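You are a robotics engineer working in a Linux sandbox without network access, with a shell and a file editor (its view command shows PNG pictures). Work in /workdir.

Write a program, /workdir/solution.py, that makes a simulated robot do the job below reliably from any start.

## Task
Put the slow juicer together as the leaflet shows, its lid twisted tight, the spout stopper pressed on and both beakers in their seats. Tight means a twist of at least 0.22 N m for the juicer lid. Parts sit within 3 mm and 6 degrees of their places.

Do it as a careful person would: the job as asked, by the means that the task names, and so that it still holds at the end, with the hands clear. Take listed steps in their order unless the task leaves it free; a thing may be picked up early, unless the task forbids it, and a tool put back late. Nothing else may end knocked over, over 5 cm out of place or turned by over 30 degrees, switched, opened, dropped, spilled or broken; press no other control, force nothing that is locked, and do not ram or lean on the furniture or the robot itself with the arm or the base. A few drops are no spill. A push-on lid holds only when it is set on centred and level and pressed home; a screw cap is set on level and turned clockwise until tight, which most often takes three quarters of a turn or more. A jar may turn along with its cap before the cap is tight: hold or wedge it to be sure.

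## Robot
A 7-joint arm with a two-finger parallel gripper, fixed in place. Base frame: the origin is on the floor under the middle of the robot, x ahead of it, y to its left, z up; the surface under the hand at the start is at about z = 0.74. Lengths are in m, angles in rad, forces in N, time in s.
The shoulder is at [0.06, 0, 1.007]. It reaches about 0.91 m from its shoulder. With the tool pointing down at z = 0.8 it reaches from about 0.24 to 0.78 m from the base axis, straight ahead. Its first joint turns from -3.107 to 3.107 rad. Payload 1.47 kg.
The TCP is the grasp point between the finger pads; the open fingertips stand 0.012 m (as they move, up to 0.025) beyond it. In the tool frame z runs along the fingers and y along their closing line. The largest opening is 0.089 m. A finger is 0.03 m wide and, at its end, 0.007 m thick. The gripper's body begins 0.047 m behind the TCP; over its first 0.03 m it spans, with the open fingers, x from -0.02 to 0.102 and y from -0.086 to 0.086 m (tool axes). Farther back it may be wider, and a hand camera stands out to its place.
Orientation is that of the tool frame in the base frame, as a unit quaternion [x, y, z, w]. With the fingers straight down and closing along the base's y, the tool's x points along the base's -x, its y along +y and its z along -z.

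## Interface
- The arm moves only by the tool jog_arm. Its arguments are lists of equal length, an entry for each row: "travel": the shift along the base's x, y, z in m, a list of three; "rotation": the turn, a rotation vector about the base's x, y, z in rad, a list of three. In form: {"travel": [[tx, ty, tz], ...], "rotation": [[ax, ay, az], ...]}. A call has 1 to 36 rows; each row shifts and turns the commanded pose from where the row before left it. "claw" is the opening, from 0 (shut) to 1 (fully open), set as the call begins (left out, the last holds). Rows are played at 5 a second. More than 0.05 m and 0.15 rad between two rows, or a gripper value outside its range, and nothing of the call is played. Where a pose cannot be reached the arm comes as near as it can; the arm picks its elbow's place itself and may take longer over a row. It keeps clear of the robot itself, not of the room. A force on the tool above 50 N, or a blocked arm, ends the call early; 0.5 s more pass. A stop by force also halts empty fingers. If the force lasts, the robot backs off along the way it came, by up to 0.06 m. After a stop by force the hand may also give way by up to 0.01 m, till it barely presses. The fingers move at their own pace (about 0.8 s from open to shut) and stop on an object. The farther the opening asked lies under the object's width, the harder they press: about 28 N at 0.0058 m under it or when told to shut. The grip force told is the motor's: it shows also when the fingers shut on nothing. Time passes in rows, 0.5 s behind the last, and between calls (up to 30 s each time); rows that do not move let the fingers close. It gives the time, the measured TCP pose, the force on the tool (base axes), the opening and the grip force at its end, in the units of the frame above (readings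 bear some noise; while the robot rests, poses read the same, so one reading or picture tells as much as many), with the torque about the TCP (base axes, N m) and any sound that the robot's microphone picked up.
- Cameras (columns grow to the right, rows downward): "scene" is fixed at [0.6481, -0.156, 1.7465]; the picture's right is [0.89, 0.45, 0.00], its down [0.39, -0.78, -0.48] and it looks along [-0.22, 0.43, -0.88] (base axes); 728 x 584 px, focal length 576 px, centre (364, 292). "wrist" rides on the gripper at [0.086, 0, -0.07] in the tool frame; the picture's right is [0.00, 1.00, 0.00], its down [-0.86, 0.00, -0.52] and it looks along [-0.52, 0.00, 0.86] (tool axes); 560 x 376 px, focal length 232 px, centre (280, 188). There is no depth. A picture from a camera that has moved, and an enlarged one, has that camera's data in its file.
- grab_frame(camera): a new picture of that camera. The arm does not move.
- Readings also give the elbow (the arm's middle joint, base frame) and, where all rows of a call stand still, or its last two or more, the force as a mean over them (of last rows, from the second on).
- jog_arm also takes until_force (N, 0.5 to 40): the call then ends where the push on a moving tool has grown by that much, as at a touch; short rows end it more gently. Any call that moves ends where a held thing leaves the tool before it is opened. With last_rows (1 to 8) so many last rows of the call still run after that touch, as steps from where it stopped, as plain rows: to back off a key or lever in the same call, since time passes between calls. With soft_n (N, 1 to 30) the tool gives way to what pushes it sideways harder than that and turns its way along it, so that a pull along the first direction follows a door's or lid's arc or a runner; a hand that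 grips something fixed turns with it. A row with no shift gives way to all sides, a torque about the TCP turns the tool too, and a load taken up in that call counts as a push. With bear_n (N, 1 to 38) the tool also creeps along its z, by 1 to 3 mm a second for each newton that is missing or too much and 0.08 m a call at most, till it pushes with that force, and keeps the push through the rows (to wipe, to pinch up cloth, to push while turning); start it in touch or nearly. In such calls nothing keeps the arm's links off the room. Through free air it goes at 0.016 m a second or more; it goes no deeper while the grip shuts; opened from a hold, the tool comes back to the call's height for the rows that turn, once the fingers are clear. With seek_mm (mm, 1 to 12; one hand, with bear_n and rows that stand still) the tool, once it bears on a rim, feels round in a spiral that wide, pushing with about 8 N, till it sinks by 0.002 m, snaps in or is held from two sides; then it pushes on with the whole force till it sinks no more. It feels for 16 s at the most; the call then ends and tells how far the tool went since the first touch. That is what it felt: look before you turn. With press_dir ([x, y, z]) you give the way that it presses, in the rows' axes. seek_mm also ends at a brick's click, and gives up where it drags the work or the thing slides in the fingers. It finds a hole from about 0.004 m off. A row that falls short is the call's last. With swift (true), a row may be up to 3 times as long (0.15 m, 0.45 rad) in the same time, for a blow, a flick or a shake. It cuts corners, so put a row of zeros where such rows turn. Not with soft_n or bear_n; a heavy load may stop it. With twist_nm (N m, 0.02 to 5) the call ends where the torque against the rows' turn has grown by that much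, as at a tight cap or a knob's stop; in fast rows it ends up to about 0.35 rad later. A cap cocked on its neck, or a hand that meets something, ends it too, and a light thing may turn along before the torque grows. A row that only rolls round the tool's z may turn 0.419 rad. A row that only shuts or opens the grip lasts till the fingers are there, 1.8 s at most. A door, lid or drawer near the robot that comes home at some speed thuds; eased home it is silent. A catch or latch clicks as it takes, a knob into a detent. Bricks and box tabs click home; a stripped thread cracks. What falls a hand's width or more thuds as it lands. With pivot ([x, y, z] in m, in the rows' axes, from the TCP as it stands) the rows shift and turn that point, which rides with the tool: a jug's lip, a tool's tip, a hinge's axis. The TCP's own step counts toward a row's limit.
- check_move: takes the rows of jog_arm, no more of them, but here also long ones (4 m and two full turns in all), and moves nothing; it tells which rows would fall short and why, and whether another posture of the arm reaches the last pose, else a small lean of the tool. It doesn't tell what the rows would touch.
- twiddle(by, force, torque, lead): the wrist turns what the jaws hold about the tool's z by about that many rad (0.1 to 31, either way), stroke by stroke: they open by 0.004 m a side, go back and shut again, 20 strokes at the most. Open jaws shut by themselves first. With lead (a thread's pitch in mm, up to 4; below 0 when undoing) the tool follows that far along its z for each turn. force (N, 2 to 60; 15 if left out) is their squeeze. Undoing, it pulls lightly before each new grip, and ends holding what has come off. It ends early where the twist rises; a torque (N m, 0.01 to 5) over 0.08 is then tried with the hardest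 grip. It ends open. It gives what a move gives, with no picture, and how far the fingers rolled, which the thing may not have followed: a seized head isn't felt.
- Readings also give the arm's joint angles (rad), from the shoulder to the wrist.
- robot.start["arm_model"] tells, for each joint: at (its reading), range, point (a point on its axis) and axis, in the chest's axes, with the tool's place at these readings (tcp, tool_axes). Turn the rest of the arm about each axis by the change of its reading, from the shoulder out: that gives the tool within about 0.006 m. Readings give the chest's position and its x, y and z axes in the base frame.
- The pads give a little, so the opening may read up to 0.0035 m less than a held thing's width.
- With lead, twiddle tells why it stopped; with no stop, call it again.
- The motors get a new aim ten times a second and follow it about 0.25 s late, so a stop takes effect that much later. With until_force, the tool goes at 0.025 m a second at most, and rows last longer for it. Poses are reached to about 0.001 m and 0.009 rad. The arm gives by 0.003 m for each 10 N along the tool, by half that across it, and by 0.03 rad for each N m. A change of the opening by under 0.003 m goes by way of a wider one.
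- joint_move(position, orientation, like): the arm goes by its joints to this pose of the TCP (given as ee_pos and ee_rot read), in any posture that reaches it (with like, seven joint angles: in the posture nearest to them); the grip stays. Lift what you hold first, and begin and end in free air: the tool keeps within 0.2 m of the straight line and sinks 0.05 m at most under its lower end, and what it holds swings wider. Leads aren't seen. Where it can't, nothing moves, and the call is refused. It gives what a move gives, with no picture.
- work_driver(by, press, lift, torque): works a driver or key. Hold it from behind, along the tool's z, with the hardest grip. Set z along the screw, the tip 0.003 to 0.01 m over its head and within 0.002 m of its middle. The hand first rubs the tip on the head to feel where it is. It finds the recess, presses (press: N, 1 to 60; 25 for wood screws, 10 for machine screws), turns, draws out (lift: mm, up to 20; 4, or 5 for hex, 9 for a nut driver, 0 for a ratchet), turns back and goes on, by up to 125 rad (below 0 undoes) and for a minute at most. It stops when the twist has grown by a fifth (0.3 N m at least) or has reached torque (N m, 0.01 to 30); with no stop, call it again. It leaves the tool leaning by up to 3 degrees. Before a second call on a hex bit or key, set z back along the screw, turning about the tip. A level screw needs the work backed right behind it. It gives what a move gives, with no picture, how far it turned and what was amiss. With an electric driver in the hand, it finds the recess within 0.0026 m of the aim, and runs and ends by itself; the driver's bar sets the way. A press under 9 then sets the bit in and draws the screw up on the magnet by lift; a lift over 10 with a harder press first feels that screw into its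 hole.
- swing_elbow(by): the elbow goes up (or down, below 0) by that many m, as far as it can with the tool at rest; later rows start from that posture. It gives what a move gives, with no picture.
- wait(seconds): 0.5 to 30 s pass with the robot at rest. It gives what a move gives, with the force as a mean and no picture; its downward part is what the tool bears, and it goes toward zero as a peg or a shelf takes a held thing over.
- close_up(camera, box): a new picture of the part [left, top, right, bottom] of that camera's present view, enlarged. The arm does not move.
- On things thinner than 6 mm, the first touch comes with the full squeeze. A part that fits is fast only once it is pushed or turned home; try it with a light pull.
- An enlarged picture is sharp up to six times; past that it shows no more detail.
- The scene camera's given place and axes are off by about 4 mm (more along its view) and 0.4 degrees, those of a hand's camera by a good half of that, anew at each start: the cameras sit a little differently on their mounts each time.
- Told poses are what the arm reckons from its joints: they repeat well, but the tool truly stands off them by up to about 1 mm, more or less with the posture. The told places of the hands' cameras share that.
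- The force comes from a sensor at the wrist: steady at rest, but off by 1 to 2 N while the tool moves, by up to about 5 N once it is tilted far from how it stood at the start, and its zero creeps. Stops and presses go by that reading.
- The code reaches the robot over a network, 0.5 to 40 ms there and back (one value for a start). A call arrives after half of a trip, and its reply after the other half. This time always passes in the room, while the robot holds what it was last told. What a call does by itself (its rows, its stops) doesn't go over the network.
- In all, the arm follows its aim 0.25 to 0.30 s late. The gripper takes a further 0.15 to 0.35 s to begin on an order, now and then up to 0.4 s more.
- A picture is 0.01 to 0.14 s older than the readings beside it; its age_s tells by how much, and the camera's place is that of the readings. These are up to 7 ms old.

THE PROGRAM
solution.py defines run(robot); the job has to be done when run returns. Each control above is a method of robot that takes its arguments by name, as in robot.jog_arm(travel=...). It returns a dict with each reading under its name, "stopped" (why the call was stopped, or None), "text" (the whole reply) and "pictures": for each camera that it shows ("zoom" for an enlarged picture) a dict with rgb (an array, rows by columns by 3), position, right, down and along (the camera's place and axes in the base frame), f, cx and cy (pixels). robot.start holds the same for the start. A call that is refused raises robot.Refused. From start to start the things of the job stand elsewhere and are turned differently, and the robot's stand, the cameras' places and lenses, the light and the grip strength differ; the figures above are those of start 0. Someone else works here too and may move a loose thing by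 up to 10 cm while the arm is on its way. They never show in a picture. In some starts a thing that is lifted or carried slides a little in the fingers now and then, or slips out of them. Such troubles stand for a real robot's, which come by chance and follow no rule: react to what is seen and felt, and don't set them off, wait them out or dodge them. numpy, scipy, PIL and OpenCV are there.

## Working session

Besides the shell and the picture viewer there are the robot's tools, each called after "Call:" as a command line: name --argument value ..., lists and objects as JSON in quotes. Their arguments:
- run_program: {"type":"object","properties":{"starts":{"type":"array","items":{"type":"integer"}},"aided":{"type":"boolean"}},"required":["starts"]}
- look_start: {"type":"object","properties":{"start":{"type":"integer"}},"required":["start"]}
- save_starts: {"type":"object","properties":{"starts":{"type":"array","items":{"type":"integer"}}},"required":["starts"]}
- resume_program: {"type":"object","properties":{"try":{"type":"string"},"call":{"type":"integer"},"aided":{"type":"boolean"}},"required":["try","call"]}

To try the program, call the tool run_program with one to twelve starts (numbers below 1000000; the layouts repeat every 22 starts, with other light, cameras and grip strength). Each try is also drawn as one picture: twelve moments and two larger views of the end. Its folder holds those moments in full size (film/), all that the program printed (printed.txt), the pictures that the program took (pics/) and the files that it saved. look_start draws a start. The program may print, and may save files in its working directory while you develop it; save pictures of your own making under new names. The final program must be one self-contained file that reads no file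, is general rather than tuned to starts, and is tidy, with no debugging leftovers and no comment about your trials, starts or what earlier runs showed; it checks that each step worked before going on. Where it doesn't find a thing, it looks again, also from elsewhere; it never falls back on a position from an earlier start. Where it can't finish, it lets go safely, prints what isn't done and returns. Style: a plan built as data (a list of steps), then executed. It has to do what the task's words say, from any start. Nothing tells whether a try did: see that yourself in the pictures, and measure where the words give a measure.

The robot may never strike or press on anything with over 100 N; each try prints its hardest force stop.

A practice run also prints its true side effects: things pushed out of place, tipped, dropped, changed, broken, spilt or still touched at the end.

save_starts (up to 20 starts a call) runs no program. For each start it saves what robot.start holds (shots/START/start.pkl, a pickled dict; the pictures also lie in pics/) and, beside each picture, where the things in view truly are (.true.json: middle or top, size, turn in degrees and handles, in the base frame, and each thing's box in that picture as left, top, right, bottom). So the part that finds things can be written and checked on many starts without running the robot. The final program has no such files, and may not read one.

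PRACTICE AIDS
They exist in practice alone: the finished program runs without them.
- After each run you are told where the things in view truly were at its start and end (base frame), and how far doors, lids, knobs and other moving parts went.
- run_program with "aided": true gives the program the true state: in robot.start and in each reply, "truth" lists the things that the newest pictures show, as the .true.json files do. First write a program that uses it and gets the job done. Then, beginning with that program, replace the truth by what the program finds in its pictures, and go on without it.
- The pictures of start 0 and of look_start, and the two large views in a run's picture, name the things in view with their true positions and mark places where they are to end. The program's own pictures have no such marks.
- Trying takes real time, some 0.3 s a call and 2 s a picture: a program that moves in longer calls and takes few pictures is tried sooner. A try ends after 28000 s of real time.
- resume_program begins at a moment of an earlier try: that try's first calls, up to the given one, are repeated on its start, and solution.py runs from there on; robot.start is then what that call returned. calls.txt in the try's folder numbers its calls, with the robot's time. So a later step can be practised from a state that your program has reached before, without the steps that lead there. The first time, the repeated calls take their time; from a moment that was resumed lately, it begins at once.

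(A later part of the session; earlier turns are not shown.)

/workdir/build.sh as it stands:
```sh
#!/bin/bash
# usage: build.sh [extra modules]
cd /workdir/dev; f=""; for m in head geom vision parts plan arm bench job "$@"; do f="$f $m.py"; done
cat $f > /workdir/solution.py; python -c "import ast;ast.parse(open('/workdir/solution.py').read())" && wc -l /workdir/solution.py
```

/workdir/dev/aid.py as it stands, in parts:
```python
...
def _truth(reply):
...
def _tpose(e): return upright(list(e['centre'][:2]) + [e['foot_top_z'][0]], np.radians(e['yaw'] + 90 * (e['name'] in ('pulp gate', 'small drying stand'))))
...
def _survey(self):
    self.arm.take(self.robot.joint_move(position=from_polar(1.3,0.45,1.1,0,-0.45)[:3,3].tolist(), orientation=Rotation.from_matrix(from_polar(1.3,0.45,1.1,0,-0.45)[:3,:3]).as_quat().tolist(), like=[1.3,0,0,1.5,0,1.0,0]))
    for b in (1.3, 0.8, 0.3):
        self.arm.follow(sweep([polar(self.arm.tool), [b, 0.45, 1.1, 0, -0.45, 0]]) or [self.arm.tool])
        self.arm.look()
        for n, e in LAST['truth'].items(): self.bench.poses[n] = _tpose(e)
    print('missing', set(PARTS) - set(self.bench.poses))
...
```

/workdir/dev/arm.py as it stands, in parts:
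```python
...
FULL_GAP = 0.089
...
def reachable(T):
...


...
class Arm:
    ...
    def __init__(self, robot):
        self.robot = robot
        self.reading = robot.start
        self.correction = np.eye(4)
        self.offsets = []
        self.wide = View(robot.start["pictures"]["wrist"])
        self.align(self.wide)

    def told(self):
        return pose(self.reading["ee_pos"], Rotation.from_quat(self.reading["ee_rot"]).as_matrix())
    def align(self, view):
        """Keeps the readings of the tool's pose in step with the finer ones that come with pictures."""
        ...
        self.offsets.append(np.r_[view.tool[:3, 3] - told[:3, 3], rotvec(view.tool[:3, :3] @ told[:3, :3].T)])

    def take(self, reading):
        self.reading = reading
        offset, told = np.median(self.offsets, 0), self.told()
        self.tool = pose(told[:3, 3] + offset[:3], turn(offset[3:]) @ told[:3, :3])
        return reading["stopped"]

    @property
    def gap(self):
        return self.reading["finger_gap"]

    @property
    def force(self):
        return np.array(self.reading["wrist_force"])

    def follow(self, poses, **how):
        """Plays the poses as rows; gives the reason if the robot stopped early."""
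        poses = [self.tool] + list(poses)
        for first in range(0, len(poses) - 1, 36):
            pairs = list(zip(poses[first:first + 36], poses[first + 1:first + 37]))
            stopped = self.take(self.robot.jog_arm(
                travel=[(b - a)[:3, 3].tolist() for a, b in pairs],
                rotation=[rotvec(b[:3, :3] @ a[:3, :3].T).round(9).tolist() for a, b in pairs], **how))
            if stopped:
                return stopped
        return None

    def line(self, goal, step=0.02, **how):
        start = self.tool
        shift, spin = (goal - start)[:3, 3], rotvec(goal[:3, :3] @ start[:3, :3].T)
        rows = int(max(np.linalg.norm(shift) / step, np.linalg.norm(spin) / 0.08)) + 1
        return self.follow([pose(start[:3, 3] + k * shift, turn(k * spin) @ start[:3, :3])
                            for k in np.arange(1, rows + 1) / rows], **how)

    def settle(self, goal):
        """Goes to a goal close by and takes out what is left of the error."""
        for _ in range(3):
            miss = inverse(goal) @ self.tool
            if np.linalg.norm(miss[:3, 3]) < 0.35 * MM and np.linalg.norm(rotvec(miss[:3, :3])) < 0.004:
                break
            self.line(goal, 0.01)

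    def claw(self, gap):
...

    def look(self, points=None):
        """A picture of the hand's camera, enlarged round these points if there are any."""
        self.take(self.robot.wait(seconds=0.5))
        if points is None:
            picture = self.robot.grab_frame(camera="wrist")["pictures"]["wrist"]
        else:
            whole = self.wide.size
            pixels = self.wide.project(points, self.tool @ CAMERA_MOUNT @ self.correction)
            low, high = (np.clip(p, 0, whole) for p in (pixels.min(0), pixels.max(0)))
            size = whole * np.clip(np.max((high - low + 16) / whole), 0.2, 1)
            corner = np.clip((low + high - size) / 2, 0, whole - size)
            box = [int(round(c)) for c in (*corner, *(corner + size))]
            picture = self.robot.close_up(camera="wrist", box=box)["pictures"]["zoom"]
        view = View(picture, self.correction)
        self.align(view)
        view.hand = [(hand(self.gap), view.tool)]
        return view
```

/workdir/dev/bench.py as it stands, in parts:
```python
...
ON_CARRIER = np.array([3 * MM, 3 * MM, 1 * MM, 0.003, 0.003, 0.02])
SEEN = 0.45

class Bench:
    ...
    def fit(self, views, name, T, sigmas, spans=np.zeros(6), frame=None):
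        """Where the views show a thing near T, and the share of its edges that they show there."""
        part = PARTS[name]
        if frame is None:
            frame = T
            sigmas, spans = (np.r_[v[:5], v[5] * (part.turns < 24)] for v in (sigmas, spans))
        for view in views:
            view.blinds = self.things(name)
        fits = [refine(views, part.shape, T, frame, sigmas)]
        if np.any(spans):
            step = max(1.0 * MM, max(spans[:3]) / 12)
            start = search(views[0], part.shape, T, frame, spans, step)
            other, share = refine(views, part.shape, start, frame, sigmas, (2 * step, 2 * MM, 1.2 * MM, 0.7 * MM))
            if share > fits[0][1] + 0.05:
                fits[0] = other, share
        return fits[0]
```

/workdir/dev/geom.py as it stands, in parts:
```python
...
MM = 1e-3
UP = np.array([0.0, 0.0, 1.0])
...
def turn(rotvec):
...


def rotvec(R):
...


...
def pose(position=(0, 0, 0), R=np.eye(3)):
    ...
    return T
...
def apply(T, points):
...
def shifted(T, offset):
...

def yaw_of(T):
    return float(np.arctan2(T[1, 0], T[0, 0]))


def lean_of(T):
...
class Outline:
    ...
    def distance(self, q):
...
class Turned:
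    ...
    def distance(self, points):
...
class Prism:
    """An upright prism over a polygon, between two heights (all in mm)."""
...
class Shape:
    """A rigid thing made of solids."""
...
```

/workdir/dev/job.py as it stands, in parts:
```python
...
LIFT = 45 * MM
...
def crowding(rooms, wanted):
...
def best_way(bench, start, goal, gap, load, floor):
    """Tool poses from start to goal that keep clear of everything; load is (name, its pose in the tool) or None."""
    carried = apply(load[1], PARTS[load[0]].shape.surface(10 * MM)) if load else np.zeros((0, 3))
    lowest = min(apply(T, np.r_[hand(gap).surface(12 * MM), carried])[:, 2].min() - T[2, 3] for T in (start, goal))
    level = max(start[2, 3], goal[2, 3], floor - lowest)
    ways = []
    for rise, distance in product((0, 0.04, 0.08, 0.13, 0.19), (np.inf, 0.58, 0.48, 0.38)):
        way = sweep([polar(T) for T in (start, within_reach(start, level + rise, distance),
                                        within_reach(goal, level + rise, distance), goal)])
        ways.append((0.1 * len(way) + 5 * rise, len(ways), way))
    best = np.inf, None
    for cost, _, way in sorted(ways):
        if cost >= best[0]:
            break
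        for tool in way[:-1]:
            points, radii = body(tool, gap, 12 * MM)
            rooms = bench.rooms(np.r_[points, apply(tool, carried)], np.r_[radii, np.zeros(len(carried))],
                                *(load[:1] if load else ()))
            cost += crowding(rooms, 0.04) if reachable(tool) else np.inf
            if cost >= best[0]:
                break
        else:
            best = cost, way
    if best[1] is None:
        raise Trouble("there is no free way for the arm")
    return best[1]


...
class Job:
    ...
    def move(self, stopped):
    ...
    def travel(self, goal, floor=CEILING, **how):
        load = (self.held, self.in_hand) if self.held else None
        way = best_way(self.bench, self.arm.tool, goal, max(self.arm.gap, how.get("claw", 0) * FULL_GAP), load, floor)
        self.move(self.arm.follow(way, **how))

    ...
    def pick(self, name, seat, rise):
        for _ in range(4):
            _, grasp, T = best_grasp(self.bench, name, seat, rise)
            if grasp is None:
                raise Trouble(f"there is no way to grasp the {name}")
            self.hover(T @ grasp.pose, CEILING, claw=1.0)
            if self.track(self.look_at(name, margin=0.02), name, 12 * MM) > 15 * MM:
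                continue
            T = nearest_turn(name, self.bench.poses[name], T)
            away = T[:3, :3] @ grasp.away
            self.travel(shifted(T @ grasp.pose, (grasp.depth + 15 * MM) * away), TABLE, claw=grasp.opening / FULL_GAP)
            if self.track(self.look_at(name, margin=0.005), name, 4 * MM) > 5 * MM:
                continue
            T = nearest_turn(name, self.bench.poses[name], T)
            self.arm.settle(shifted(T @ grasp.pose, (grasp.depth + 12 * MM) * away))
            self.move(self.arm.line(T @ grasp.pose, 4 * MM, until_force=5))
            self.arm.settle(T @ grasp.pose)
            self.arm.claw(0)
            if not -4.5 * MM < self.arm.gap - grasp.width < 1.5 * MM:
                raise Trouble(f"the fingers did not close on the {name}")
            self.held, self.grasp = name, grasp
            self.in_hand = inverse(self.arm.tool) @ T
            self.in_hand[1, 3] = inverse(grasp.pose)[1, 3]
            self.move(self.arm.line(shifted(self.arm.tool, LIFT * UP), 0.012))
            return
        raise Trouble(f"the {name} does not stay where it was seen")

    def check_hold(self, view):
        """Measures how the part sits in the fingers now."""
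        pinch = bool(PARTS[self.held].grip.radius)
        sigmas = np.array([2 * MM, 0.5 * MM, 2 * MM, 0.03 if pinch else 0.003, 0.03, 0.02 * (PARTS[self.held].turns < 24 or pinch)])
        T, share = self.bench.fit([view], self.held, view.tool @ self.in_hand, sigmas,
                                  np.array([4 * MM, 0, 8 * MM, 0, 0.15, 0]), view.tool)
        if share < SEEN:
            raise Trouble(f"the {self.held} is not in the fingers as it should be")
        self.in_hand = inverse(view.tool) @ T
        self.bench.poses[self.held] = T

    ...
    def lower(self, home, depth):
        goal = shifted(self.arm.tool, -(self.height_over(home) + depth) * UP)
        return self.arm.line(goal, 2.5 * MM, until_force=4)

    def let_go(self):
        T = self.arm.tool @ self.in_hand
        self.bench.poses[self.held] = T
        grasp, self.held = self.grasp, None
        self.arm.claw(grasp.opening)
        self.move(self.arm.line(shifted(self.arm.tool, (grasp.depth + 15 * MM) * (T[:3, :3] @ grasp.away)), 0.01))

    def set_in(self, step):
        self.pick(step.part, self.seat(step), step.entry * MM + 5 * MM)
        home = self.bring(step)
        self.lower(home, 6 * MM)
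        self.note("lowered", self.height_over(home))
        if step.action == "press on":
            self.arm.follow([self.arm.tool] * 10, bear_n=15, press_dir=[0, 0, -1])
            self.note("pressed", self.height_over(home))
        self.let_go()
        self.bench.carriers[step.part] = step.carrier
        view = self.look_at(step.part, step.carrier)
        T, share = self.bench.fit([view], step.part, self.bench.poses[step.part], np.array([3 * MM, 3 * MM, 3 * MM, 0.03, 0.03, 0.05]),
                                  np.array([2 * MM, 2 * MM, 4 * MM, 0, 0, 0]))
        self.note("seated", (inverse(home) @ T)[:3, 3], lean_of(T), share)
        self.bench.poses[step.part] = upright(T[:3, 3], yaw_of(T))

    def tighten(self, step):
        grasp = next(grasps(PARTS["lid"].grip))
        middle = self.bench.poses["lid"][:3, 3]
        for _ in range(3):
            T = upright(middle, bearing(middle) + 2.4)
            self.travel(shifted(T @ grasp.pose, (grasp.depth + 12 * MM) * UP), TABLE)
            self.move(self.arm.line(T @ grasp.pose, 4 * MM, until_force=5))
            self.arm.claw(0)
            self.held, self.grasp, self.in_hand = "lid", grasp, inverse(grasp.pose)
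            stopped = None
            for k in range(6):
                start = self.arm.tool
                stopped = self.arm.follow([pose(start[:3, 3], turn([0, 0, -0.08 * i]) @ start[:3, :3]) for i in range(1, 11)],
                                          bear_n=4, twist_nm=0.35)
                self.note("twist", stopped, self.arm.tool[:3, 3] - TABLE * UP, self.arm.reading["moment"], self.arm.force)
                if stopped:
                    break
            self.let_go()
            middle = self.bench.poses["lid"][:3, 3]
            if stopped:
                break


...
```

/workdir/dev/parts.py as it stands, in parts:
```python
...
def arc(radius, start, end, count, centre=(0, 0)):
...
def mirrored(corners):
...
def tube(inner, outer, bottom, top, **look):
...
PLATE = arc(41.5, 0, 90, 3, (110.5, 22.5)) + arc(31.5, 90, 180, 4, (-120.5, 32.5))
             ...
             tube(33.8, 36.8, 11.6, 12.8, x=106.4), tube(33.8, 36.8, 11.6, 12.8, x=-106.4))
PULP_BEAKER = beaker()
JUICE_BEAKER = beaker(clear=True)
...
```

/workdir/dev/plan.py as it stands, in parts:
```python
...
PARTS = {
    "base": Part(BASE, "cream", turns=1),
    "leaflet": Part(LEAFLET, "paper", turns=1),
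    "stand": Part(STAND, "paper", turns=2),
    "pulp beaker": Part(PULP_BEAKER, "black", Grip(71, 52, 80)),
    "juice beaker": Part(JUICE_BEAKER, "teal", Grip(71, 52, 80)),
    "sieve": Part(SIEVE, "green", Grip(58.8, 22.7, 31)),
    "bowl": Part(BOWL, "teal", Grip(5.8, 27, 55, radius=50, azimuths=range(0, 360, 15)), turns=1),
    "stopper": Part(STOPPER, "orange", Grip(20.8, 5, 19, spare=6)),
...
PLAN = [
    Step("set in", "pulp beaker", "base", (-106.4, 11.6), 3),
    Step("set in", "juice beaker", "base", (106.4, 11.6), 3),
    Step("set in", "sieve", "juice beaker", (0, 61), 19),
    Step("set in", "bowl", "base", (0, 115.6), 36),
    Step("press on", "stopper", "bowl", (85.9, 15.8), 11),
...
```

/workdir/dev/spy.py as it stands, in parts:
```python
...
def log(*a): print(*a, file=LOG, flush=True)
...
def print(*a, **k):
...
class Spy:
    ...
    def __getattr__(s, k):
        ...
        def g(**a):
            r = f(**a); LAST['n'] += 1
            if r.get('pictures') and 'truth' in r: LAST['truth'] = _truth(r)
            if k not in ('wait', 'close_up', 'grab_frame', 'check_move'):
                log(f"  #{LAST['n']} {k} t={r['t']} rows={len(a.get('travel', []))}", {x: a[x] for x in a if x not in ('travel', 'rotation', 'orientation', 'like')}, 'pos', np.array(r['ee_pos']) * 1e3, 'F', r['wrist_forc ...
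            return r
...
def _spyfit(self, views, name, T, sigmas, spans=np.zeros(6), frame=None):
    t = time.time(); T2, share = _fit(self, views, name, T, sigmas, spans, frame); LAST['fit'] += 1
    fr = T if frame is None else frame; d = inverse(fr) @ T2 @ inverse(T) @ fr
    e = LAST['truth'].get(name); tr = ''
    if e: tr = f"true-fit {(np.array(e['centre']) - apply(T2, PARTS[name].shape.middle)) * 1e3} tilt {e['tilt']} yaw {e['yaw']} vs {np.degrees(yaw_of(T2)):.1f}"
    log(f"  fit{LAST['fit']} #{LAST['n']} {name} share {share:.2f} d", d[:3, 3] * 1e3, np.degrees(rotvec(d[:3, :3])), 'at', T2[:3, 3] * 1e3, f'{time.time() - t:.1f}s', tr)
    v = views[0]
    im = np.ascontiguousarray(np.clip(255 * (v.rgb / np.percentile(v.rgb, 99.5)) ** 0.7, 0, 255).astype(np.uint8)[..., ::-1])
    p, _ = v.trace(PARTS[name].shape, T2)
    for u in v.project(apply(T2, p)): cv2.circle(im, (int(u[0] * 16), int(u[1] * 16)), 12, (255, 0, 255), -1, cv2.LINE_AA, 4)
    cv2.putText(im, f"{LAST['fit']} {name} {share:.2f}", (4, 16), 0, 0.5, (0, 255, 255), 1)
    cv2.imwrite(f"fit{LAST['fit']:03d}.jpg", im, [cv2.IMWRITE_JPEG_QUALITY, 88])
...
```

View /workdir/tmp/a.png

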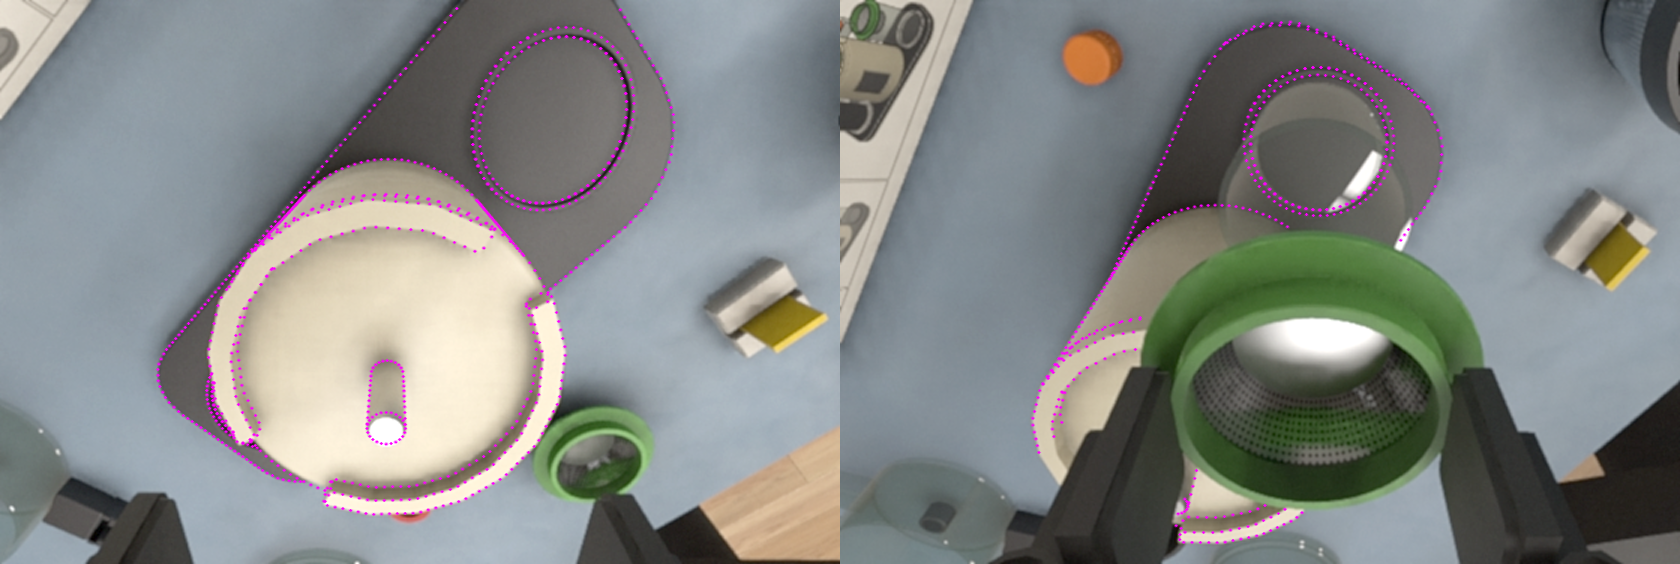

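```bash
cd /workdir/dev; cat > ../sub.py <<'E'
def sub(f,a,b):
    f='/workdir/dev/'+f; s=open(f).read(); assert s.count(a)==1,(f,a,s.count(a)); open(f,'w').write(s.replace(a,b))
def between(f,a,b,new):
    f='/workdir/dev/'+f; s=open(f).read(); i=s.index(a); j=s.index(b,i+1) if b else len(s); open(f,'w').write(s[:i]+new+s[j:])
E
cd ..; python - <<'E'
from sub import *
between('parts.py','PLATE = ','PULP_BEAKER','''PLATE = arc(43, 0, 90, 4, (108.4, 20.5)) + arc(30.6, 90, 180, 4, (-120.8, 32.9))
COLLAR = arc(61.3, 13.7, 159.9, 8) + arc(53.7, 159.9, 13.7, 8)
BASE = Shape(Prism(PLATE + mirrored(PLATE), 4, 14.1), tube(0, 61.2, 14.1, 116.9), tube(0, 5.7, 116.9, 151),
             Prism(COLLAR, 116.9, 125), Prism(mirrored(COLLAR), 116.9, 125),
             tube(33.4, 36.7, 13.9, 14.2, x=106.3), tube(33.4, 36.7, 13.9, 14.2, x=-106.3))
''')
sub('plan.py','(-106.4, 11.6), 3','(-106.3, 13), 3'); sub('plan.py','(106.4, 11.6), 3','(106.3, 13), 3'); sub('plan.py','(0, 115.6), 36','(0, 117), 35')
sub('plan.py','azimuths=range(0, 360, 15)','azimuths=[a + b for a in range(-75, 76, 15) for b in (0, 180)]')
sub('arm.py','''        self.align(self.wide)
''','''        self.align(self.wide)
        self.aim = self.tool
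''')
between('arm.py','    def take(self','    @property\n    def gap','''    def take(self, reading, aim=None):
        """Takes in a reply. The joints stick a little, so the commanded pose is trusted more than one reading."""
        self.reading = reading
        offset, told = np.median(self.offsets, 0), self.told()
        self.tool = pose(told[:3, 3] + offset[:3], turn(offset[3:]) @ told[:3, :3])
        sound = aim is not None and not reading["stopped"] and distance(aim, self.tool) < 2.5 * MM
        self.aim = between(aim, self.tool, 0.3) if sound else self.tool
        return reading["stopped"]

''')
between('arm.py','    def follow(self','    def look(self','''    def follow(self, poses, **how):
        """Plays the poses as rows; gives the reason if the robot stopped early."""
        for first in range(0, len(poses), 36):
            rows = [self.aim, *poses[first:first + 36]]
            stopped = self.take(self.robot.jog_arm(
                travel=[(b - a)[:3, 3].tolist() for a, b in zip(rows, rows[1:])],
                rotation=[rotvec(b[:3, :3] @ a[:3, :3].T).round(9).tolist() for a, b in zip(rows, rows[1:])],
                **how), rows[-1])
            if stopped:
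                return stopped
        return None

    def line(self, goal, step=0.02, **how):
        rows = int(max(distance(self.aim, goal) / step, angle_between(self.aim, goal) / 0.08)) + 1
        return self.follow([between(self.aim, goal, (k + 1) / rows) for k in range(rows)], **how)

    def settle(self, goal):
        """Goes to a goal close by; a small bob frees the joints as long as the tool stands beside it."""
        self.line(goal, 0.01)
        for _ in range(3):
            if np.linalg.norm((self.tool - goal)[:2, 3]) > 0.45 * MM:
                self.follow([shifted(goal, 4 * MM * UP), goal])

    def claw(self, gap):
        self.follow([self.aim], claw=float(np.clip(gap / FULL_GAP, 0, 1)))

''')
sub('arm.py',"        self.take(self.robot.wait(seconds=0.5))\n","        self.robot.wait(seconds=0.5)\n")
sub('geom.py','def yaw_of(T):','''def distance(A, B):
    return float(np.linalg.norm((B - A)[:3, 3]))


def angle_between(A, B):
    return float(np.linalg.norm(rotvec(B[:3, :3] @ A[:3, :3].T)))


def between(A, B, share):
    return pose(A[:3, 3] + share * (B - A)[:3, 3], turn(share * rotvec(B[:3, :3] @ A[:3, :3].T)) @ A[:3, :3])


def yaw_of(T):''')
sub('bench.py','SEEN = 0.45','SEEN = 0.3')
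sub('bench.py','step = max(1.0 * MM, max(spans[:3]) / 12)','step = max(1.0 * MM, max(spans[:3]) / 12, min(part.shape.radius / 50, max(spans[:3]) / 2))')
sub('bench.py','fits[0][1] + 0.05','fits[0][1] + 0.02')
sub('job.py','np.array([4 * MM, 0, 8 * MM, 0, 0.15, 0]), view.tool)','np.array([4 * MM, 0, 8 * MM, 0, 0.15, 0.15 * pinch]), view.tool)')
sub('job.py','''            self.arm.settle(shifted(T @ grasp.pose, (grasp.depth + 12 * MM) * away))
            self.move(self.arm.line(T @ grasp.pose, 4 * MM, until_force=5))
            self.arm.settle(T @ grasp.pose)
''','''            self.arm.line(shifted(T @ grasp.pose, (grasp.depth + 6 * MM) * away))
            self.move(self.arm.line(T @ grasp.pose, 4 * MM, until_force=5))
''')
sub('job.py','self.move(self.arm.line(shifted(self.arm.tool, LIFT * UP), 0.012))','self.move(self.arm.line(shifted(self.arm.aim, LIFT * UP), 0.012))')
sub('job.py','goal = shifted(self.arm.tool, -(self','goal = shifted(self.arm.aim, -(self')
sub('job.py','self.arm.line(shifted(self.arm.tool, (grasp.depth','self.arm.line(shifted(self.arm.aim, (grasp.depth')
sub('job.py','[self.arm.tool] * 10','[self.arm.aim] * 10')
sub('job.py','start = self.arm.tool\n','start = self.arm.aim\n')
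sub('job.py','way = best_way(self.bench, self.arm.tool,','way = best_way(self.bench, self.arm.aim,')
sub('aid.py',"for b in (1.3, 0.8, 0.3):","for b in (1.3, 0.8, 0.3, 0.75):")
sub('aid.py',"[b, 0.45, 1.1, 0, -0.45, 0]","[b, 0.45, 1.1, 0, -0.45 - 0.5 * (b == 0.75), 0]")
s=open('dev/spy.py').read()
i=s.index("                log(f\"  #{LAST['n']} {k}"); j=s.index("            return r\n")
s=s[:i]+'''                o = ' '.join(f'{x}={a[x]:.2f}' if isinstance(a[x], float) else f'{x}={a[x]}' for x in a if x not in ('travel', 'rotation', 'orientation', 'like', 'position'))
                extra = [l for l in r['text'].split('\\n') if not l.startswith(('t:', 'ee_', 'wrist_f', 'moment', 'finger_', 'joint', 'elbow', 'stopped', 'chest')) and l.strip()]
                log(f"  #{LAST['n']} {k[:5]} t={r['t']} n={len(a.get('travel', []))} {o}", (np.array(r['ee_pos']) * 1e3).round(1).tolist(), 'F', r['wrist_force'], 'M', r['moment'], 'gap', round(r['finger_gap'] * 1e3, 1), r['finger_force'], 'q37', r['joint angles'][2], r['joint angles'][6], 'STOP ' + r['stopped'][:110] if r['stopped'] else '', ('XTRA ' + ' | '.join(extra)[:200]) if extra else '')
'''+s[j:]
i=s.index("    if e: tr ="); j=s.index("    v = views[0]")
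s=s[:i]+'''    f1 = lambda a: '[' + ' '.join(f'{x:.1f}' for x in a) + ']'
    if e: tr = f"err {f1((apply(T2, PARTS[name].shape.middle + ([0, 0, -0.002] if name == 'base' else 0)) - e['centre']) * 1e3)} tilt {e['tilt']}/{np.degrees(lean_of(T2)):.1f}" + (f" yaw {e['yaw']}/{np.degrees(yaw_of(T2)):.1f}" if PARTS[name].turns < 24 else '')
    log(f"  fit{LAST['fit']} {name} {share:.2f} d", f1(d[:3, 3] * 1e3), f1(np.degrees(rotvec(d[:3, :3]))), tr)
'''+s[j:]
open('dev/spy.py','w').write(s)
E
./build.sh spy aid
```

```text
1169 /workdir/solution.py
```

Call:
run_program --starts '[4]' --aided true

```text
start 4: the program ran to its end; ended at 14 s after 13 calls; force stops 0; side effects: none; picture: runs/009_start4/film.png
truly, at the start (base frame, m): juicer base middle [0.462, 0.378, 0.815], turned -45.0 degrees; juice beaker middle [0.137, 0.624, 0.78], turned -32.0 degrees; pulp beaker middle [0.66, -0.015, 0.78], turned -23.0 degrees; juice sieve middle [0.351, 0.247, 0.755], turned -59.0 degrees; juicer bowl middle [0.337, 0.657, 0.767], turned 53.0 degrees; pulp gate middle [0.446, 0.169, 0.762], turned -44.0 degrees; sealing ring middle [0.3, 0.364, 0.746], turned 54.0 degrees; wiper cage middle [0.818, 0.139, 0.773], turned 150.0 degrees; strainer basket middle [0.553, 0.135, 0.781], turned 7.0 degrees; juicer auger middle [0.433, 0.051, 0.782], turned 171.0 degrees; feed hopper middle [0.031, 0.561, 0.76], turned -17.0 degrees; food pusher middle [0.671, 0.227, 0.783], turned -91.0 degrees; spout stopper middle [0.603, 0.392, 0.75], turned 45.0 degrees; juicer lid middle [0.189, 0.434, 0.79], turned -47.0 degrees; small drying stand middle [0.446, 0.169, 0.746], turned -44.0 degrees; slow juicer leaflet middle [0.674, 0.545, 0.873], turned -52.0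 degrees
truly, at the end (base frame, m): juicer base middle [0.462, 0.378, 0.815], turned -45.0 degrees; juice beaker middle [0.137, 0.624, 0.78], turned -32.0 degrees; pulp beaker middle [0.66, -0.015, 0.78], turned -23.0 degrees; juice sieve middle [0.351, 0.247, 0.755], turned -59.0 degrees; juicer bowl middle [0.337, 0.657, 0.767], turned 53.0 degrees; pulp gate middle [0.446, 0.169, 0.762], turned -44.0 degrees; sealing ring middle [0.3, 0.364, 0.746], turned 54.0 degrees; wiper cage middle [0.818, 0.139, 0.773], turned 150.0 degrees; strainer basket middle [0.553, 0.135, 0.781], turned 7.0 degrees; juicer auger middle [0.433, 0.051, 0.782], turned 171.0 degrees; feed hopper middle [0.031, 0.561, 0.76], turned -17.0 degrees; food pusher middle [0.671, 0.227, 0.783], turned -91.0 degrees; spout stopper middle [0.603, 0.392, 0.75], turned 45.0 degrees; juicer lid middle [0.189, 0.434, 0.79], turned -47.0 degrees; small drying stand middle [0.446, 0.169, 0.746], turned -44.0 degrees
missing {'leaflet'}
Traceback (most recent call last):
  File "solution.py", line 1163, in run
    job.calibrate()
    ~~~~~~~~~~~~~^^
  File "solution.py", line 949, in calibrate
    self.hover(from_polar(bearing(middle), span(middle), TABLE, roll=roll), TABLE + height, claw=1.0)
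    ~~~~~~~~~~^^^^^^^^^^^^^^^^^^^^^^^^^^^^^^^^^^^^^^^^^^^^^^^^^^^^^^^^^^^^^^^^^^^^^^^^^^^^^^^^^^^^^^^
  File "solution.py", line 922, in hover
    self.travel(within_reach(tool, tool[2, 3] + height - apply(tool, points)[:, 2].min()), **how)
    ~~~~~~~~~~~^^^^^^^^^^^^^^^^^^^^^^^^^^^^^^^^^^^^^^^^^^^^^^^^^^^^^^^^^^^^^^^^^^^^^^^^^^^^^^^^^^
  File "solution.py", line 914, in travel
    way = best_way(self.bench, self.arm.aim, goal, max(self.arm.gap, how.get("claw", 0) * FULL_GAP), load, floor)
  File "solution.py", line 893, in best_way
    raise Trouble("there is no free way for the arm")
<run_path>.Trouble: there is no free way for the arm
```

```bash
cd /workdir; python - <<'E'
from sub import *
sub('aid.py',"for b in (1.3, 0.8, 0.3, 0.75):","for n, e in _truth(self.robot.start).items(): self.bench.poses[n] = _tpose(e)\n    for b in (1.3, 0.8, 0.3):")
sub('aid.py',"-0.45 - 0.5 * (b == 0.75)","-0.45")
sub('job.py','''            cost += crowding(rooms, 0.04) if reachable(tool) else np.inf
''','''            price = crowding(rooms, 0.04) + (0 if reachable(tool) else 100)
            cost += min(price, 200) if distance(start, tool) < 0.03 else price
''')
E
./build.sh spy aid
```

```text
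1171 /workdir/solution.py
```

Call:
run_program --starts '[4]' --aided true

```text
start 4: the program ran to its end; ended at 11 s after 10 calls; force stops 0; side effects: none; picture: runs/010_start4/film.png
truly, at the start (base frame, m): juicer base middle [0.462, 0.378, 0.815], turned -45.0 degrees; juice beaker middle [0.137, 0.624, 0.78], turned -32.0 degrees; pulp beaker middle [0.66, -0.015, 0.78], turned -23.0 degrees; juice sieve middle [0.351, 0.247, 0.755], turned -59.0 degrees; juicer bowl middle [0.337, 0.657, 0.767], turned 53.0 degrees; pulp gate middle [0.446, 0.169, 0.762], turned -44.0 degrees; sealing ring middle [0.3, 0.364, 0.746], turned 54.0 degrees; wiper cage middle [0.818, 0.139, 0.773], turned 150.0 degrees; strainer basket middle [0.553, 0.135, 0.781], turned 7.0 degrees; juicer auger middle [0.433, 0.051, 0.782], turned 171.0 degrees; feed hopper middle [0.031, 0.561, 0.76], turned -17.0 degrees; food pusher middle [0.671, 0.227, 0.783], turned -91.0 degrees; spout stopper middle [0.603, 0.392, 0.75], turned 45.0 degrees; juicer lid middle [0.189, 0.434, 0.79], turned -47.0 degrees; small drying stand middle [0.446, 0.169, 0.746], turned -44.0 degrees; slow juicer leaflet middle [0.674, 0.545, 0.873], turned -52.0 degrees
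truly, at the end (base frame, m): juicer base middle [0.462, 0.378, 0.815], turned -45.0 degrees; juice beaker middle [0.137, 0.624, 0.78], turned -32.0 degrees; pulp beaker middle [0.66, -0.015, 0.78], turned -23.0 degrees; juice sieve middle [0.351, 0.247, 0.755], turned -59.0 degrees; juicer bowl middle [0.337, 0.657, 0.767], turned 53.0 degrees; pulp gate middle [0.446, 0.169, 0.762], turned -44.0 degrees; sealing ring middle [0.3, 0.364, 0.746], turned 54.0 degrees; wiper cage middle [0.818, 0.139, 0.773], turned 150.0 degrees; strainer basket middle [0.553, 0.135, 0.781], turned 7.0 degrees; juicer auger middle [0.433, 0.051, 0.782], turned 171.0 degrees; feed hopper middle [0.031, 0.561, 0.76], turned -17.0 degrees; food pusher middle [0.671, 0.227, 0.783], turned -91.0 degrees; spout stopper middle [0.603, 0.392, 0.75], turned 45.0 degrees; juicer lid middle [0.189, 0.434, 0.79], turned -47.0 degrees; small drying stand middle [0.446, 0.169, 0.746], turned -44.0 degrees
missing set()
Traceback (most recent call last):
  File "solution.py", line 1165, in run
    job.calibrate()
    ~~~~~~~~~~~~~^^
  File "solution.py", line 950, in calibrate
    self.hover(from_polar(bearing(middle), span(middle), TABLE, roll=roll), TABLE + height, claw=1.0)
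    ~~~~~~~~~~^^^^^^^^^^^^^^^^^^^^^^^^^^^^^^^^^^^^^^^^^^^^^^^^^^^^^^^^^^^^^^^^^^^^^^^^^^^^^^^^^^^^^^^
  File "solution.py", line 923, in hover
    self.travel(within_reach(tool, tool[2, 3] + height - apply(tool, points)[:, 2].min()), **how)
    ~~~~~~~~~~~^^^^^^^^^^^^^^^^^^^^^^^^^^^^^^^^^^^^^^^^^^^^^^^^^^^^^^^^^^^^^^^^^^^^^^^^^^^^^^^^^^
  File "solution.py", line 915, in travel
    way = best_way(self.bench, self.arm.aim, goal, max(self.arm.gap, how.get("claw", 0) * FULL_GAP), load, floor)
  File "solution.py", line 888, in best_way
    cost += min(price, 200) if distance(start, tool) < 0.03 else price
                               ~~~~~~~~^^^^^^^^^^^^^
TypeError: 'float' object is not callable
```

```bash
cd /workdir; sed -i -E 's/def distance\(A, B\)/def apart(A, B)/; s/([ (])distance\((aim|self\.aim|start), /\1apart(\2, /g' dev/geom.py dev/arm.py dev/job.py; cat > lint.py <<'E'
import ast,sys,builtins
t=ast.parse(open('/workdir/solution.py').read())
top={n.name for n in t.body if isinstance(n,(ast.FunctionDef,ast.ClassDef))}
G=set(top)|set(dir(builtins))
for n in t.body:
    for x in ast.walk(n):
        if isinstance(n,(ast.Assign,)) and isinstance(x,ast.Name) and isinstance(x.ctx,ast.Store): G.add(x.id)
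        if isinstance(x,ast.alias): G.add((x.asname or x.name).split('.')[0])
def funcs(b):
    for n in b:
        if isinstance(n,ast.FunctionDef): yield n
        if isinstance(n,ast.ClassDef): yield from funcs(n.body)
for f in funcs(t.body):
    loc={x.arg for x in ast.walk(f) if isinstance(x,ast.arg)}|{x.id for x in ast.walk(f) if isinstance(x,ast.Name) and isinstance(x.ctx,ast.Store)}
    inner={x.name for x in ast.walk(f) if isinstance(x,(ast.FunctionDef,ast.ExceptHandler)) and x is not f}
    called={x.func.id for x in ast.walk(f) if isinstance(x,ast.Call) and isinstance(x.func,ast.Name)}
    for s in loc&called&top: print('SHADOW',f.name,s)
    for x in ast.walk(f):
        if isinstance(x,ast.Name) and isinstance(x.ctx,ast.Load) and x.id not in loc|G|inner: print('UNDEFINED',f.name,x.id)
E
sed -i 's|python -c "import ast.*&& wc|python /workdir/lint.py \&\& wc|' build.sh; ./build.sh spy aid
```

```text
1171 /workdir/solution.py
```

Call:
run_program --starts '[4]' --aided true

```text
start 4: the program ran to its end; ended at 172 s after 115 calls; force stops 0; side effects: none; picture: runs/011_start4/film.png
truly, at the start (base frame, m): juicer base middle [0.462, 0.378, 0.815], turned -45.0 degrees; juice beaker middle [0.137, 0.624, 0.78], turned -32.0 degrees; pulp beaker middle [0.66, -0.015, 0.78], turned -23.0 degrees; juice sieve middle [0.351, 0.247, 0.755], turned -59.0 degrees; juicer bowl middle [0.337, 0.657, 0.767], turned 53.0 degrees; pulp gate middle [0.446, 0.169, 0.762], turned -44.0 degrees; sealing ring middle [0.3, 0.364, 0.746], turned 54.0 degrees; wiper cage middle [0.818, 0.139, 0.773], turned 150.0 degrees; strainer basket middle [0.553, 0.135, 0.781], turned 7.0 degrees; juicer auger middle [0.433, 0.051, 0.782],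 turned 171.0 degrees; feed hopper middle [0.031, 0.561, 0.76], turned -17.0 degrees; food pusher middle [0.671, 0.227, 0.783], turned -91.0 degrees; spout stopper middle [0.603, 0.392, 0.75], turned 45.0 degrees; juicer lid middle [0.189, 0.434, 0.79], turned -47.0 degrees; small drying stand middle [0.446, 0.169, 0.746], turned -44.0 degrees; slow juicer leaflet middle [0.674, 0.545, 0.873], turned -52.0 degrees
truly, at the end (base frame, m): juicer base middle [0.462, 0.378, 0.815], turned -45.0 degrees; juice beaker middle [0.537, 0.304, 0.793], turned -150.0 degrees; pulp beaker middle [0.387, 0.453, 0.793], turned 105.0 degrees; juice sieve middle [0.537, 0.304, 0.83], turned -90.0 degrees; juicer bowl middle [0.464, 0.377, 0.882], turned -47.0 degrees; pulp gate middle [0.446, 0.169, 0.762], turned -44.0 degrees; sealing ring middle [0.3, 0.364, 0.746], turned 54.0 degrees; wiper cage middle [0.818, 0.139, 0.773], turned 150.0 degrees; strainer basket middle [0.553, 0.135, 0.781], turned 7.0 degrees; juicer auger middle [0.433, 0.051, 0.782], turned 171.0 degrees; feed hopper middle [0.031, 0.561, 0.76], turned -17.0 degrees; food pusher middle [0.671, 0.227, 0.783], turned -91.0 degrees; spout stopper middle [0.603, 0.392, 0.75], turned 45.0 degrees; juicer lid middle [0.189, 0.434, 0.79], turned -47.0 degrees; slow juicer leaflet middle [0.674, 0.545, 0.873], turned -52.0 degrees; small drying stand middle [0.446, 0.169, 0.746], turned -44.0 degrees
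missing set()
corr [ 1.39  0.22 -0.  ] [-2.74 -0.25 -0.38]
== set in pulp beaker 31.3 34
    lowered 1.85
    seated [-0.4  -0.65  1.41] 8.51 779.48
== set in juice beaker 67.9 76
    lowered 2.01
    seated [0.56 0.79 1.43] 5.28 621.72
== set in sieve 99.6 116
    lowered 1.12
    seated [-0.39  0.44  1.17] 5.04 742.94
== set in bowl 128.0 156
    lowered 6.84
    seated [-1.61  2.28  2.32] 19.76 255.33
== press on stopper 164.7 201
Traceback (most recent call last):
  File "solution.py", line 1169, in run
    job.tighten(step) if step.action == 'tighten' else job.set_in(step)
                                                       ~~~~~~~~~~^^^^^^
  File "solution.py", line 1045, in set_in
    self.pick(step.part, self.seat(step), step.entry * MM + 5 * MM)
    ~~~~~~~~~^^^^^^^^^^^^^^^^^^^^^^^^^^^^^^^^^^^^^^^^^^^^^^^^^^^^^^
  File "solution.py", line 978, in pick
    self.travel(shifted(T @ grasp.pose, (grasp.depth + 15 * MM) * away), TABLE, claw=grasp.opening / FULL_GAP)
    ~~~~~~~~~~~^^^^^^^^^^^^^^^^^^^^^^^^^^^^^^^^^^^^^^^^^^^^^^^^^^^^^^^^^^^^^^^^^^^^^^^^^^^^^^^^^^^^^^^^^^^^^^^
  File "solution.py", line 915, in travel
    way = best_way(self.bench, self.arm.aim, goal, max(self.arm.gap, how.get("claw", 0) * FULL_GAP), load, floor)
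  File "solution.py", line 894, in best_way
    raise Trouble("there is no free way for the arm")
<run_path>.Trouble: there is no free way for the arm
```

```bash
cd /workdir; cat > lg.sh <<'E'
#!/bin/bash
# lg.sh run [from-pattern] [count] : compact log
f=$(ls -d /workdir/runs/$(printf %03d $1)_*)/log.txt
if [ -n "$2" ]; then grep -A${3:-30} -m1 -- "$2" $f | cut -c1-${4:-210}; else grep -E "^==|fit|STOP|XTRA|^    |FIND" $f | cut -c1-150; fi
E
chmod +x lg.sh; grep -E "fit[0-9]+ " runs/011_start4/log.txt | head -27 | cut -c1-110; ./lg.sh 11 "== set in bowl" 34; cd runs/011_start4; python ../../mont.py ../../tmp/a.png 3 1 $(ls fit*.jpg | tail -6)
```

```text
  fit1 base 0.69 d [1.9 0.2 -0.4] [-0.2 -0.1 -0.2] err [1.6 -0.9 0.1] tilt 0/0.2 yaw -45.0/-45.2
  fit2 base 0.73 d [0.1 1.1 -0.3] [-0.0 -0.2 -0.3] err [0.7 0.9 0.2] tilt 0/0.2 yaw -45.0/-45.3
  fit3 base 0.70 d [-1.3 -0.3 -0.5] [0.0 0.0 -0.2] err [-1.1 0.7 0.0] tilt 0/0.1 yaw -45.0/-45.2
  fit4 base 0.71 d [0.2 -1.7 -0.5] [-0.1 0.2 -0.2] err [-0.8 -1.4 0.0] tilt 0/0.2 yaw -45.0/-45.2
  fit5 pulp beaker 0.74 d [-0.4 -0.9 0.5] [0.0 0.0 0.0] err [-0.7 -0.7 0.5] tilt 0/0.0
  fit6 pulp beaker 0.81 d [0.5 -0.1 0.7] [0.0 0.0 -0.0] err [-0.2 -1.1 1.2] tilt 0/0.0
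  fit7 pulp beaker 0.74 d [0.0 -0.3 -0.4] [-0.0 -0.2 0.0] err [0.6 -0.5 0.9] tilt 0/0.4
  fit8 base 0.62 d [0.1 -0.2 0.1] [0.0 0.0 0.0] err [0.1 -0.5 0.5] tilt 0/0.0 yaw -45.0/-45.2
  fit9 pulp beaker 0.70 d [0.2 0.1 -0.2] [-0.0 0.1 -0.0] err [0.3 -0.7 1.5] tilt 0/0.1
  fit10 base 0.71 d [0.1 -0.5 -0.2] [-0.0 0.0 0.0] err [-0.2 -1.0 0.3] tilt 0/0.0 yaw -45.0/-45.2
  fit11 pulp beaker 0.78 d [-0.0 -0.4 -0.4] [-0.1 -0.5 0.0] err [0.6 -0.9 1.3] tilt 0/0.5
  fit12 juice beaker 0.59 d [0.4 -0.9 0.7] [0.0 0.0 -0.0] err [-0.0 -1.1 0.7] tilt 0/0.0
  fit13 juice beaker 0.68 d [-0.2 0.2 0.8] [0.0 0.0 0.0] err [-0.1 -0.7 1.5] tilt 0/0.0
  fit14 juice beaker 0.56 d [-0.1 -0.1 -0.5] [0.0 0.2 0.0] err [-0.5 -0.6 2.0] tilt 0/0.2
  fit15 base 0.60 d [-0.2 0.8 0.2] [-0.0 0.0 -0.1] err [0.2 -0.3 0.5] tilt 0/0.0 yaw -45.0/-45.3
  fit16 juice beaker 0.53 d [0.1 -0.0 0.0] [0.0 0.1 -0.0] err [0.6 -1.2 1.6] tilt 0/0.2
  fit17 base 0.52 d [-0.3 0.1 0.0] [0.0 -0.0 -0.1] err [0.0 -0.0 0.6] tilt 0/0.0 yaw -45.0/-45.3
  fit18 juice beaker 0.62 d [0.2 0.0 -0.6] [-0.2 -0.2 0.0] err [0.6 -1.2 1.5] tilt 0/0.3
  fit19 sieve 0.74 d [0.6 -0.4 0.5] [0.0 0.0 0.0] err [-0.0 -0.7 1.0] tilt 0/0.0
  fit20 sieve 0.73 d [0.2 0.4 0.6] [0.0 0.0 0.0] err [0.4 -0.7 1.6] tilt 0/0.0
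  fit21 sieve 0.75 d [-0.2 -0.1 -0.1] [0.0 -0.4 -0.0] err [-1.0 -0.4 1.2] tilt 0/0.2
  fit22 base 0.56 d [0.0 0.0 0.1] [0.0 0.0 0.1] err [0.1 -0.0 0.6] tilt 0/0.0 yaw -45.0/-45.3
  fit23 sieve 0.77 d [0.3 -0.0 -0.3] [0.0 0.1 0.0] err [-0.0 -0.6 1.6] tilt 0/0.1
  fit24 juice beaker 0.61 d [-0.2 0.0 0.1] [0.0 -0.0 0.0] err [0.6 -1.1 1.6] tilt 0/0.0
  fit25 sieve 0.74 d [0.0 -0.0 0.1] [0.1 0.3 0.0] err [0.3 -0.6 2.3] tilt 0/0.3
  fit26 bowl 0.52 d [-2.7 -1.6 0.6] [0.0 0.0 -0.1] err [0.8 -1.5 1.1] tilt 0/0.0 yaw 53.0/52.9
  fit27 bowl 0.50 d [0.1 -0.0 0.4] [0.0 0.0 0.0] err [0.9 -1.4 1.6] tilt 0/0.0 yaw 53.0/53.0
== set in bowl 128.0 156
  #91 jog_a t=135.7 n=27 claw=1.00 [297.3, 626.9, 889.2] F [-0.5, -0.1, 0.3] M [0.02, -0.08, 0.01] gap 88.8 0.0 q37 0.934 -0.703  
  fit26 bowl 0.52 d [-2.7 -1.6 0.6] [0.0 0.0 -0.1] err [0.8 -1.5 1.1] tilt 0/0.0 yaw 53.0/52.9
  #94 jog_a t=139.1 n=5 claw=0.22 [297.7, 623.8, 835.5] F [-0.3, -0.2, -0.2] M [0.03, -0.05, 0.0] gap 19.6 0.0 q37 0.902 -0.677  
  fit27 bowl 0.50 d [0.1 -0.0 0.4] [0.0 0.0 0.0] err [0.9 -1.4 1.6] tilt 0/0.0 yaw 53.0/53.0
  #97 jog_a t=141.1 n=1  [297.7, 623.9, 826.7] F [-0.1, -0.3, -0.1] M [0.03, -0.03, 0.01] gap 19.6 0.1 q37 0.895 -0.675  
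  #98 jog_a t=143.4 n=9 until_force=5 [297.6, 623.5, 791.9] F [-0.2, 0.1, -0.1] M [-0.01, -0.04, 0.0] gap 19.6 0.1 q37 0.86 -0.663  
  #99 jog_a t=144.6 n=1 claw=0.00 [297.7, 623.6, 792.2] F [0.2, -0.2, 0.1] M [-0.04, -0.12, 0.01] gap 5.2 21.5 q37 0.859 -0.66  XTRA mean force: [0.01, -0.13, -0.03]
  #100 jog_a t=145.9 n=4  [297.3, 623.3, 837.7] F [-0.2, 0.0, -1.9] M [-0.06, 0.02, 0.01] gap 5.2 20.9 q37 0.916 -0.67  
  #101 jog_a t=151.4 n=24  [437.4, 422.4, 966.8] F [-0.3, -0.1, -1.5] M [0.08, -0.04, 0.01] gap 4.8 20.4 q37 0.81 0.536  
  fit28 bowl 0.48 d [2.7 -0.4 1.4] [0.3 -0.9 3.9] err [-0.3 -1.4 1.1] tilt 1/1.1 yaw -49.0/-49.0
  fit29 base 0.64 d [0.3 -0.1 -0.1] [0.0 0.0 0.1] err [0.2 -0.3 0.5] tilt 0/0.0 yaw -45.0/-45.2
  #104 jog_a t=155.5 n=8  [435.2, 419.7, 949.7] F [-0.4, -0.1, -1.6] M [0.07, -0.02, 0.0] gap 4.8 21.5 q37 0.803 0.473  
  fit30 bowl 0.49 d [0.1 0.0 -0.1] [0.1 -0.0 0.0] err [0.2 -1.1 1.8] tilt 0/0.1 yaw -45.0/-45.1
  fit31 base 0.65 d [0.1 -0.2 0.1] [0.0 -0.0 -0.0] err [0.1 -0.6 0.6] tilt 0/0.0 yaw -45.0/-45.2
  #107 jog_a t=158.2 n=1  [435.2, 419.8, 949.8] F [-0.3, -0.1, -1.8] M [0.07, -0.02, 0.0] gap 4.8 21.2 q37 0.803 0.473  
  #108 jog_a t=162.0 n=19 until_force=4 [435.1, 419.6, 916.2] F [0.0, -0.3, -0.8] M [0.05, -0.07, -0.01] gap 4.8 20.4 q37 0.806 0.506 STOP stopped in row 17: the force on the tool changed by as much as was aske
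    lowered 6.84
  #109 jog_a t=163.1 n=1 claw=0.22 [435.0, 419.7, 916.3] F [-0.2, -0.1, 0.1] M [0.01, -0.05, 0.0] gap 20.0 0.0 q37 0.806 0.506  XTRA mean force: [-0.23, -0.25, -0.16]
  #110 jog_a t=164.7 n=5  [434.7, 419.5, 958.8] F [-0.1, -0.4, -0.2] M [0.05, -0.02, 0.0] gap 20.0 0.1 q37 0.824 0.476  
  fit32 bowl 0.26 d [-1.8 2.1 -4.5] [1.1 -0.3 -0.5] err [-0.4 1.5 4.9] tilt 0/1.1 yaw -47.0/-45.5
    seated [-1.61  2.28  2.32] 19.76 255.33
== press on stopper 164.7 201
  #113 jog_a t=170.7 n=12 claw=1.00 [603.4, 392.4, 888.7] F [-0.4, 0.1, 0.0] M [-0.02, -0.06, 0.0] gap 88.8 0.1 q37 0.806 -0.66  
  fit33 stopper 0.95 d [-0.9 -1.0 0.0] [0.0 0.0 0.0] err [0.2 -1.1 0.0] tilt 0/0.0
```

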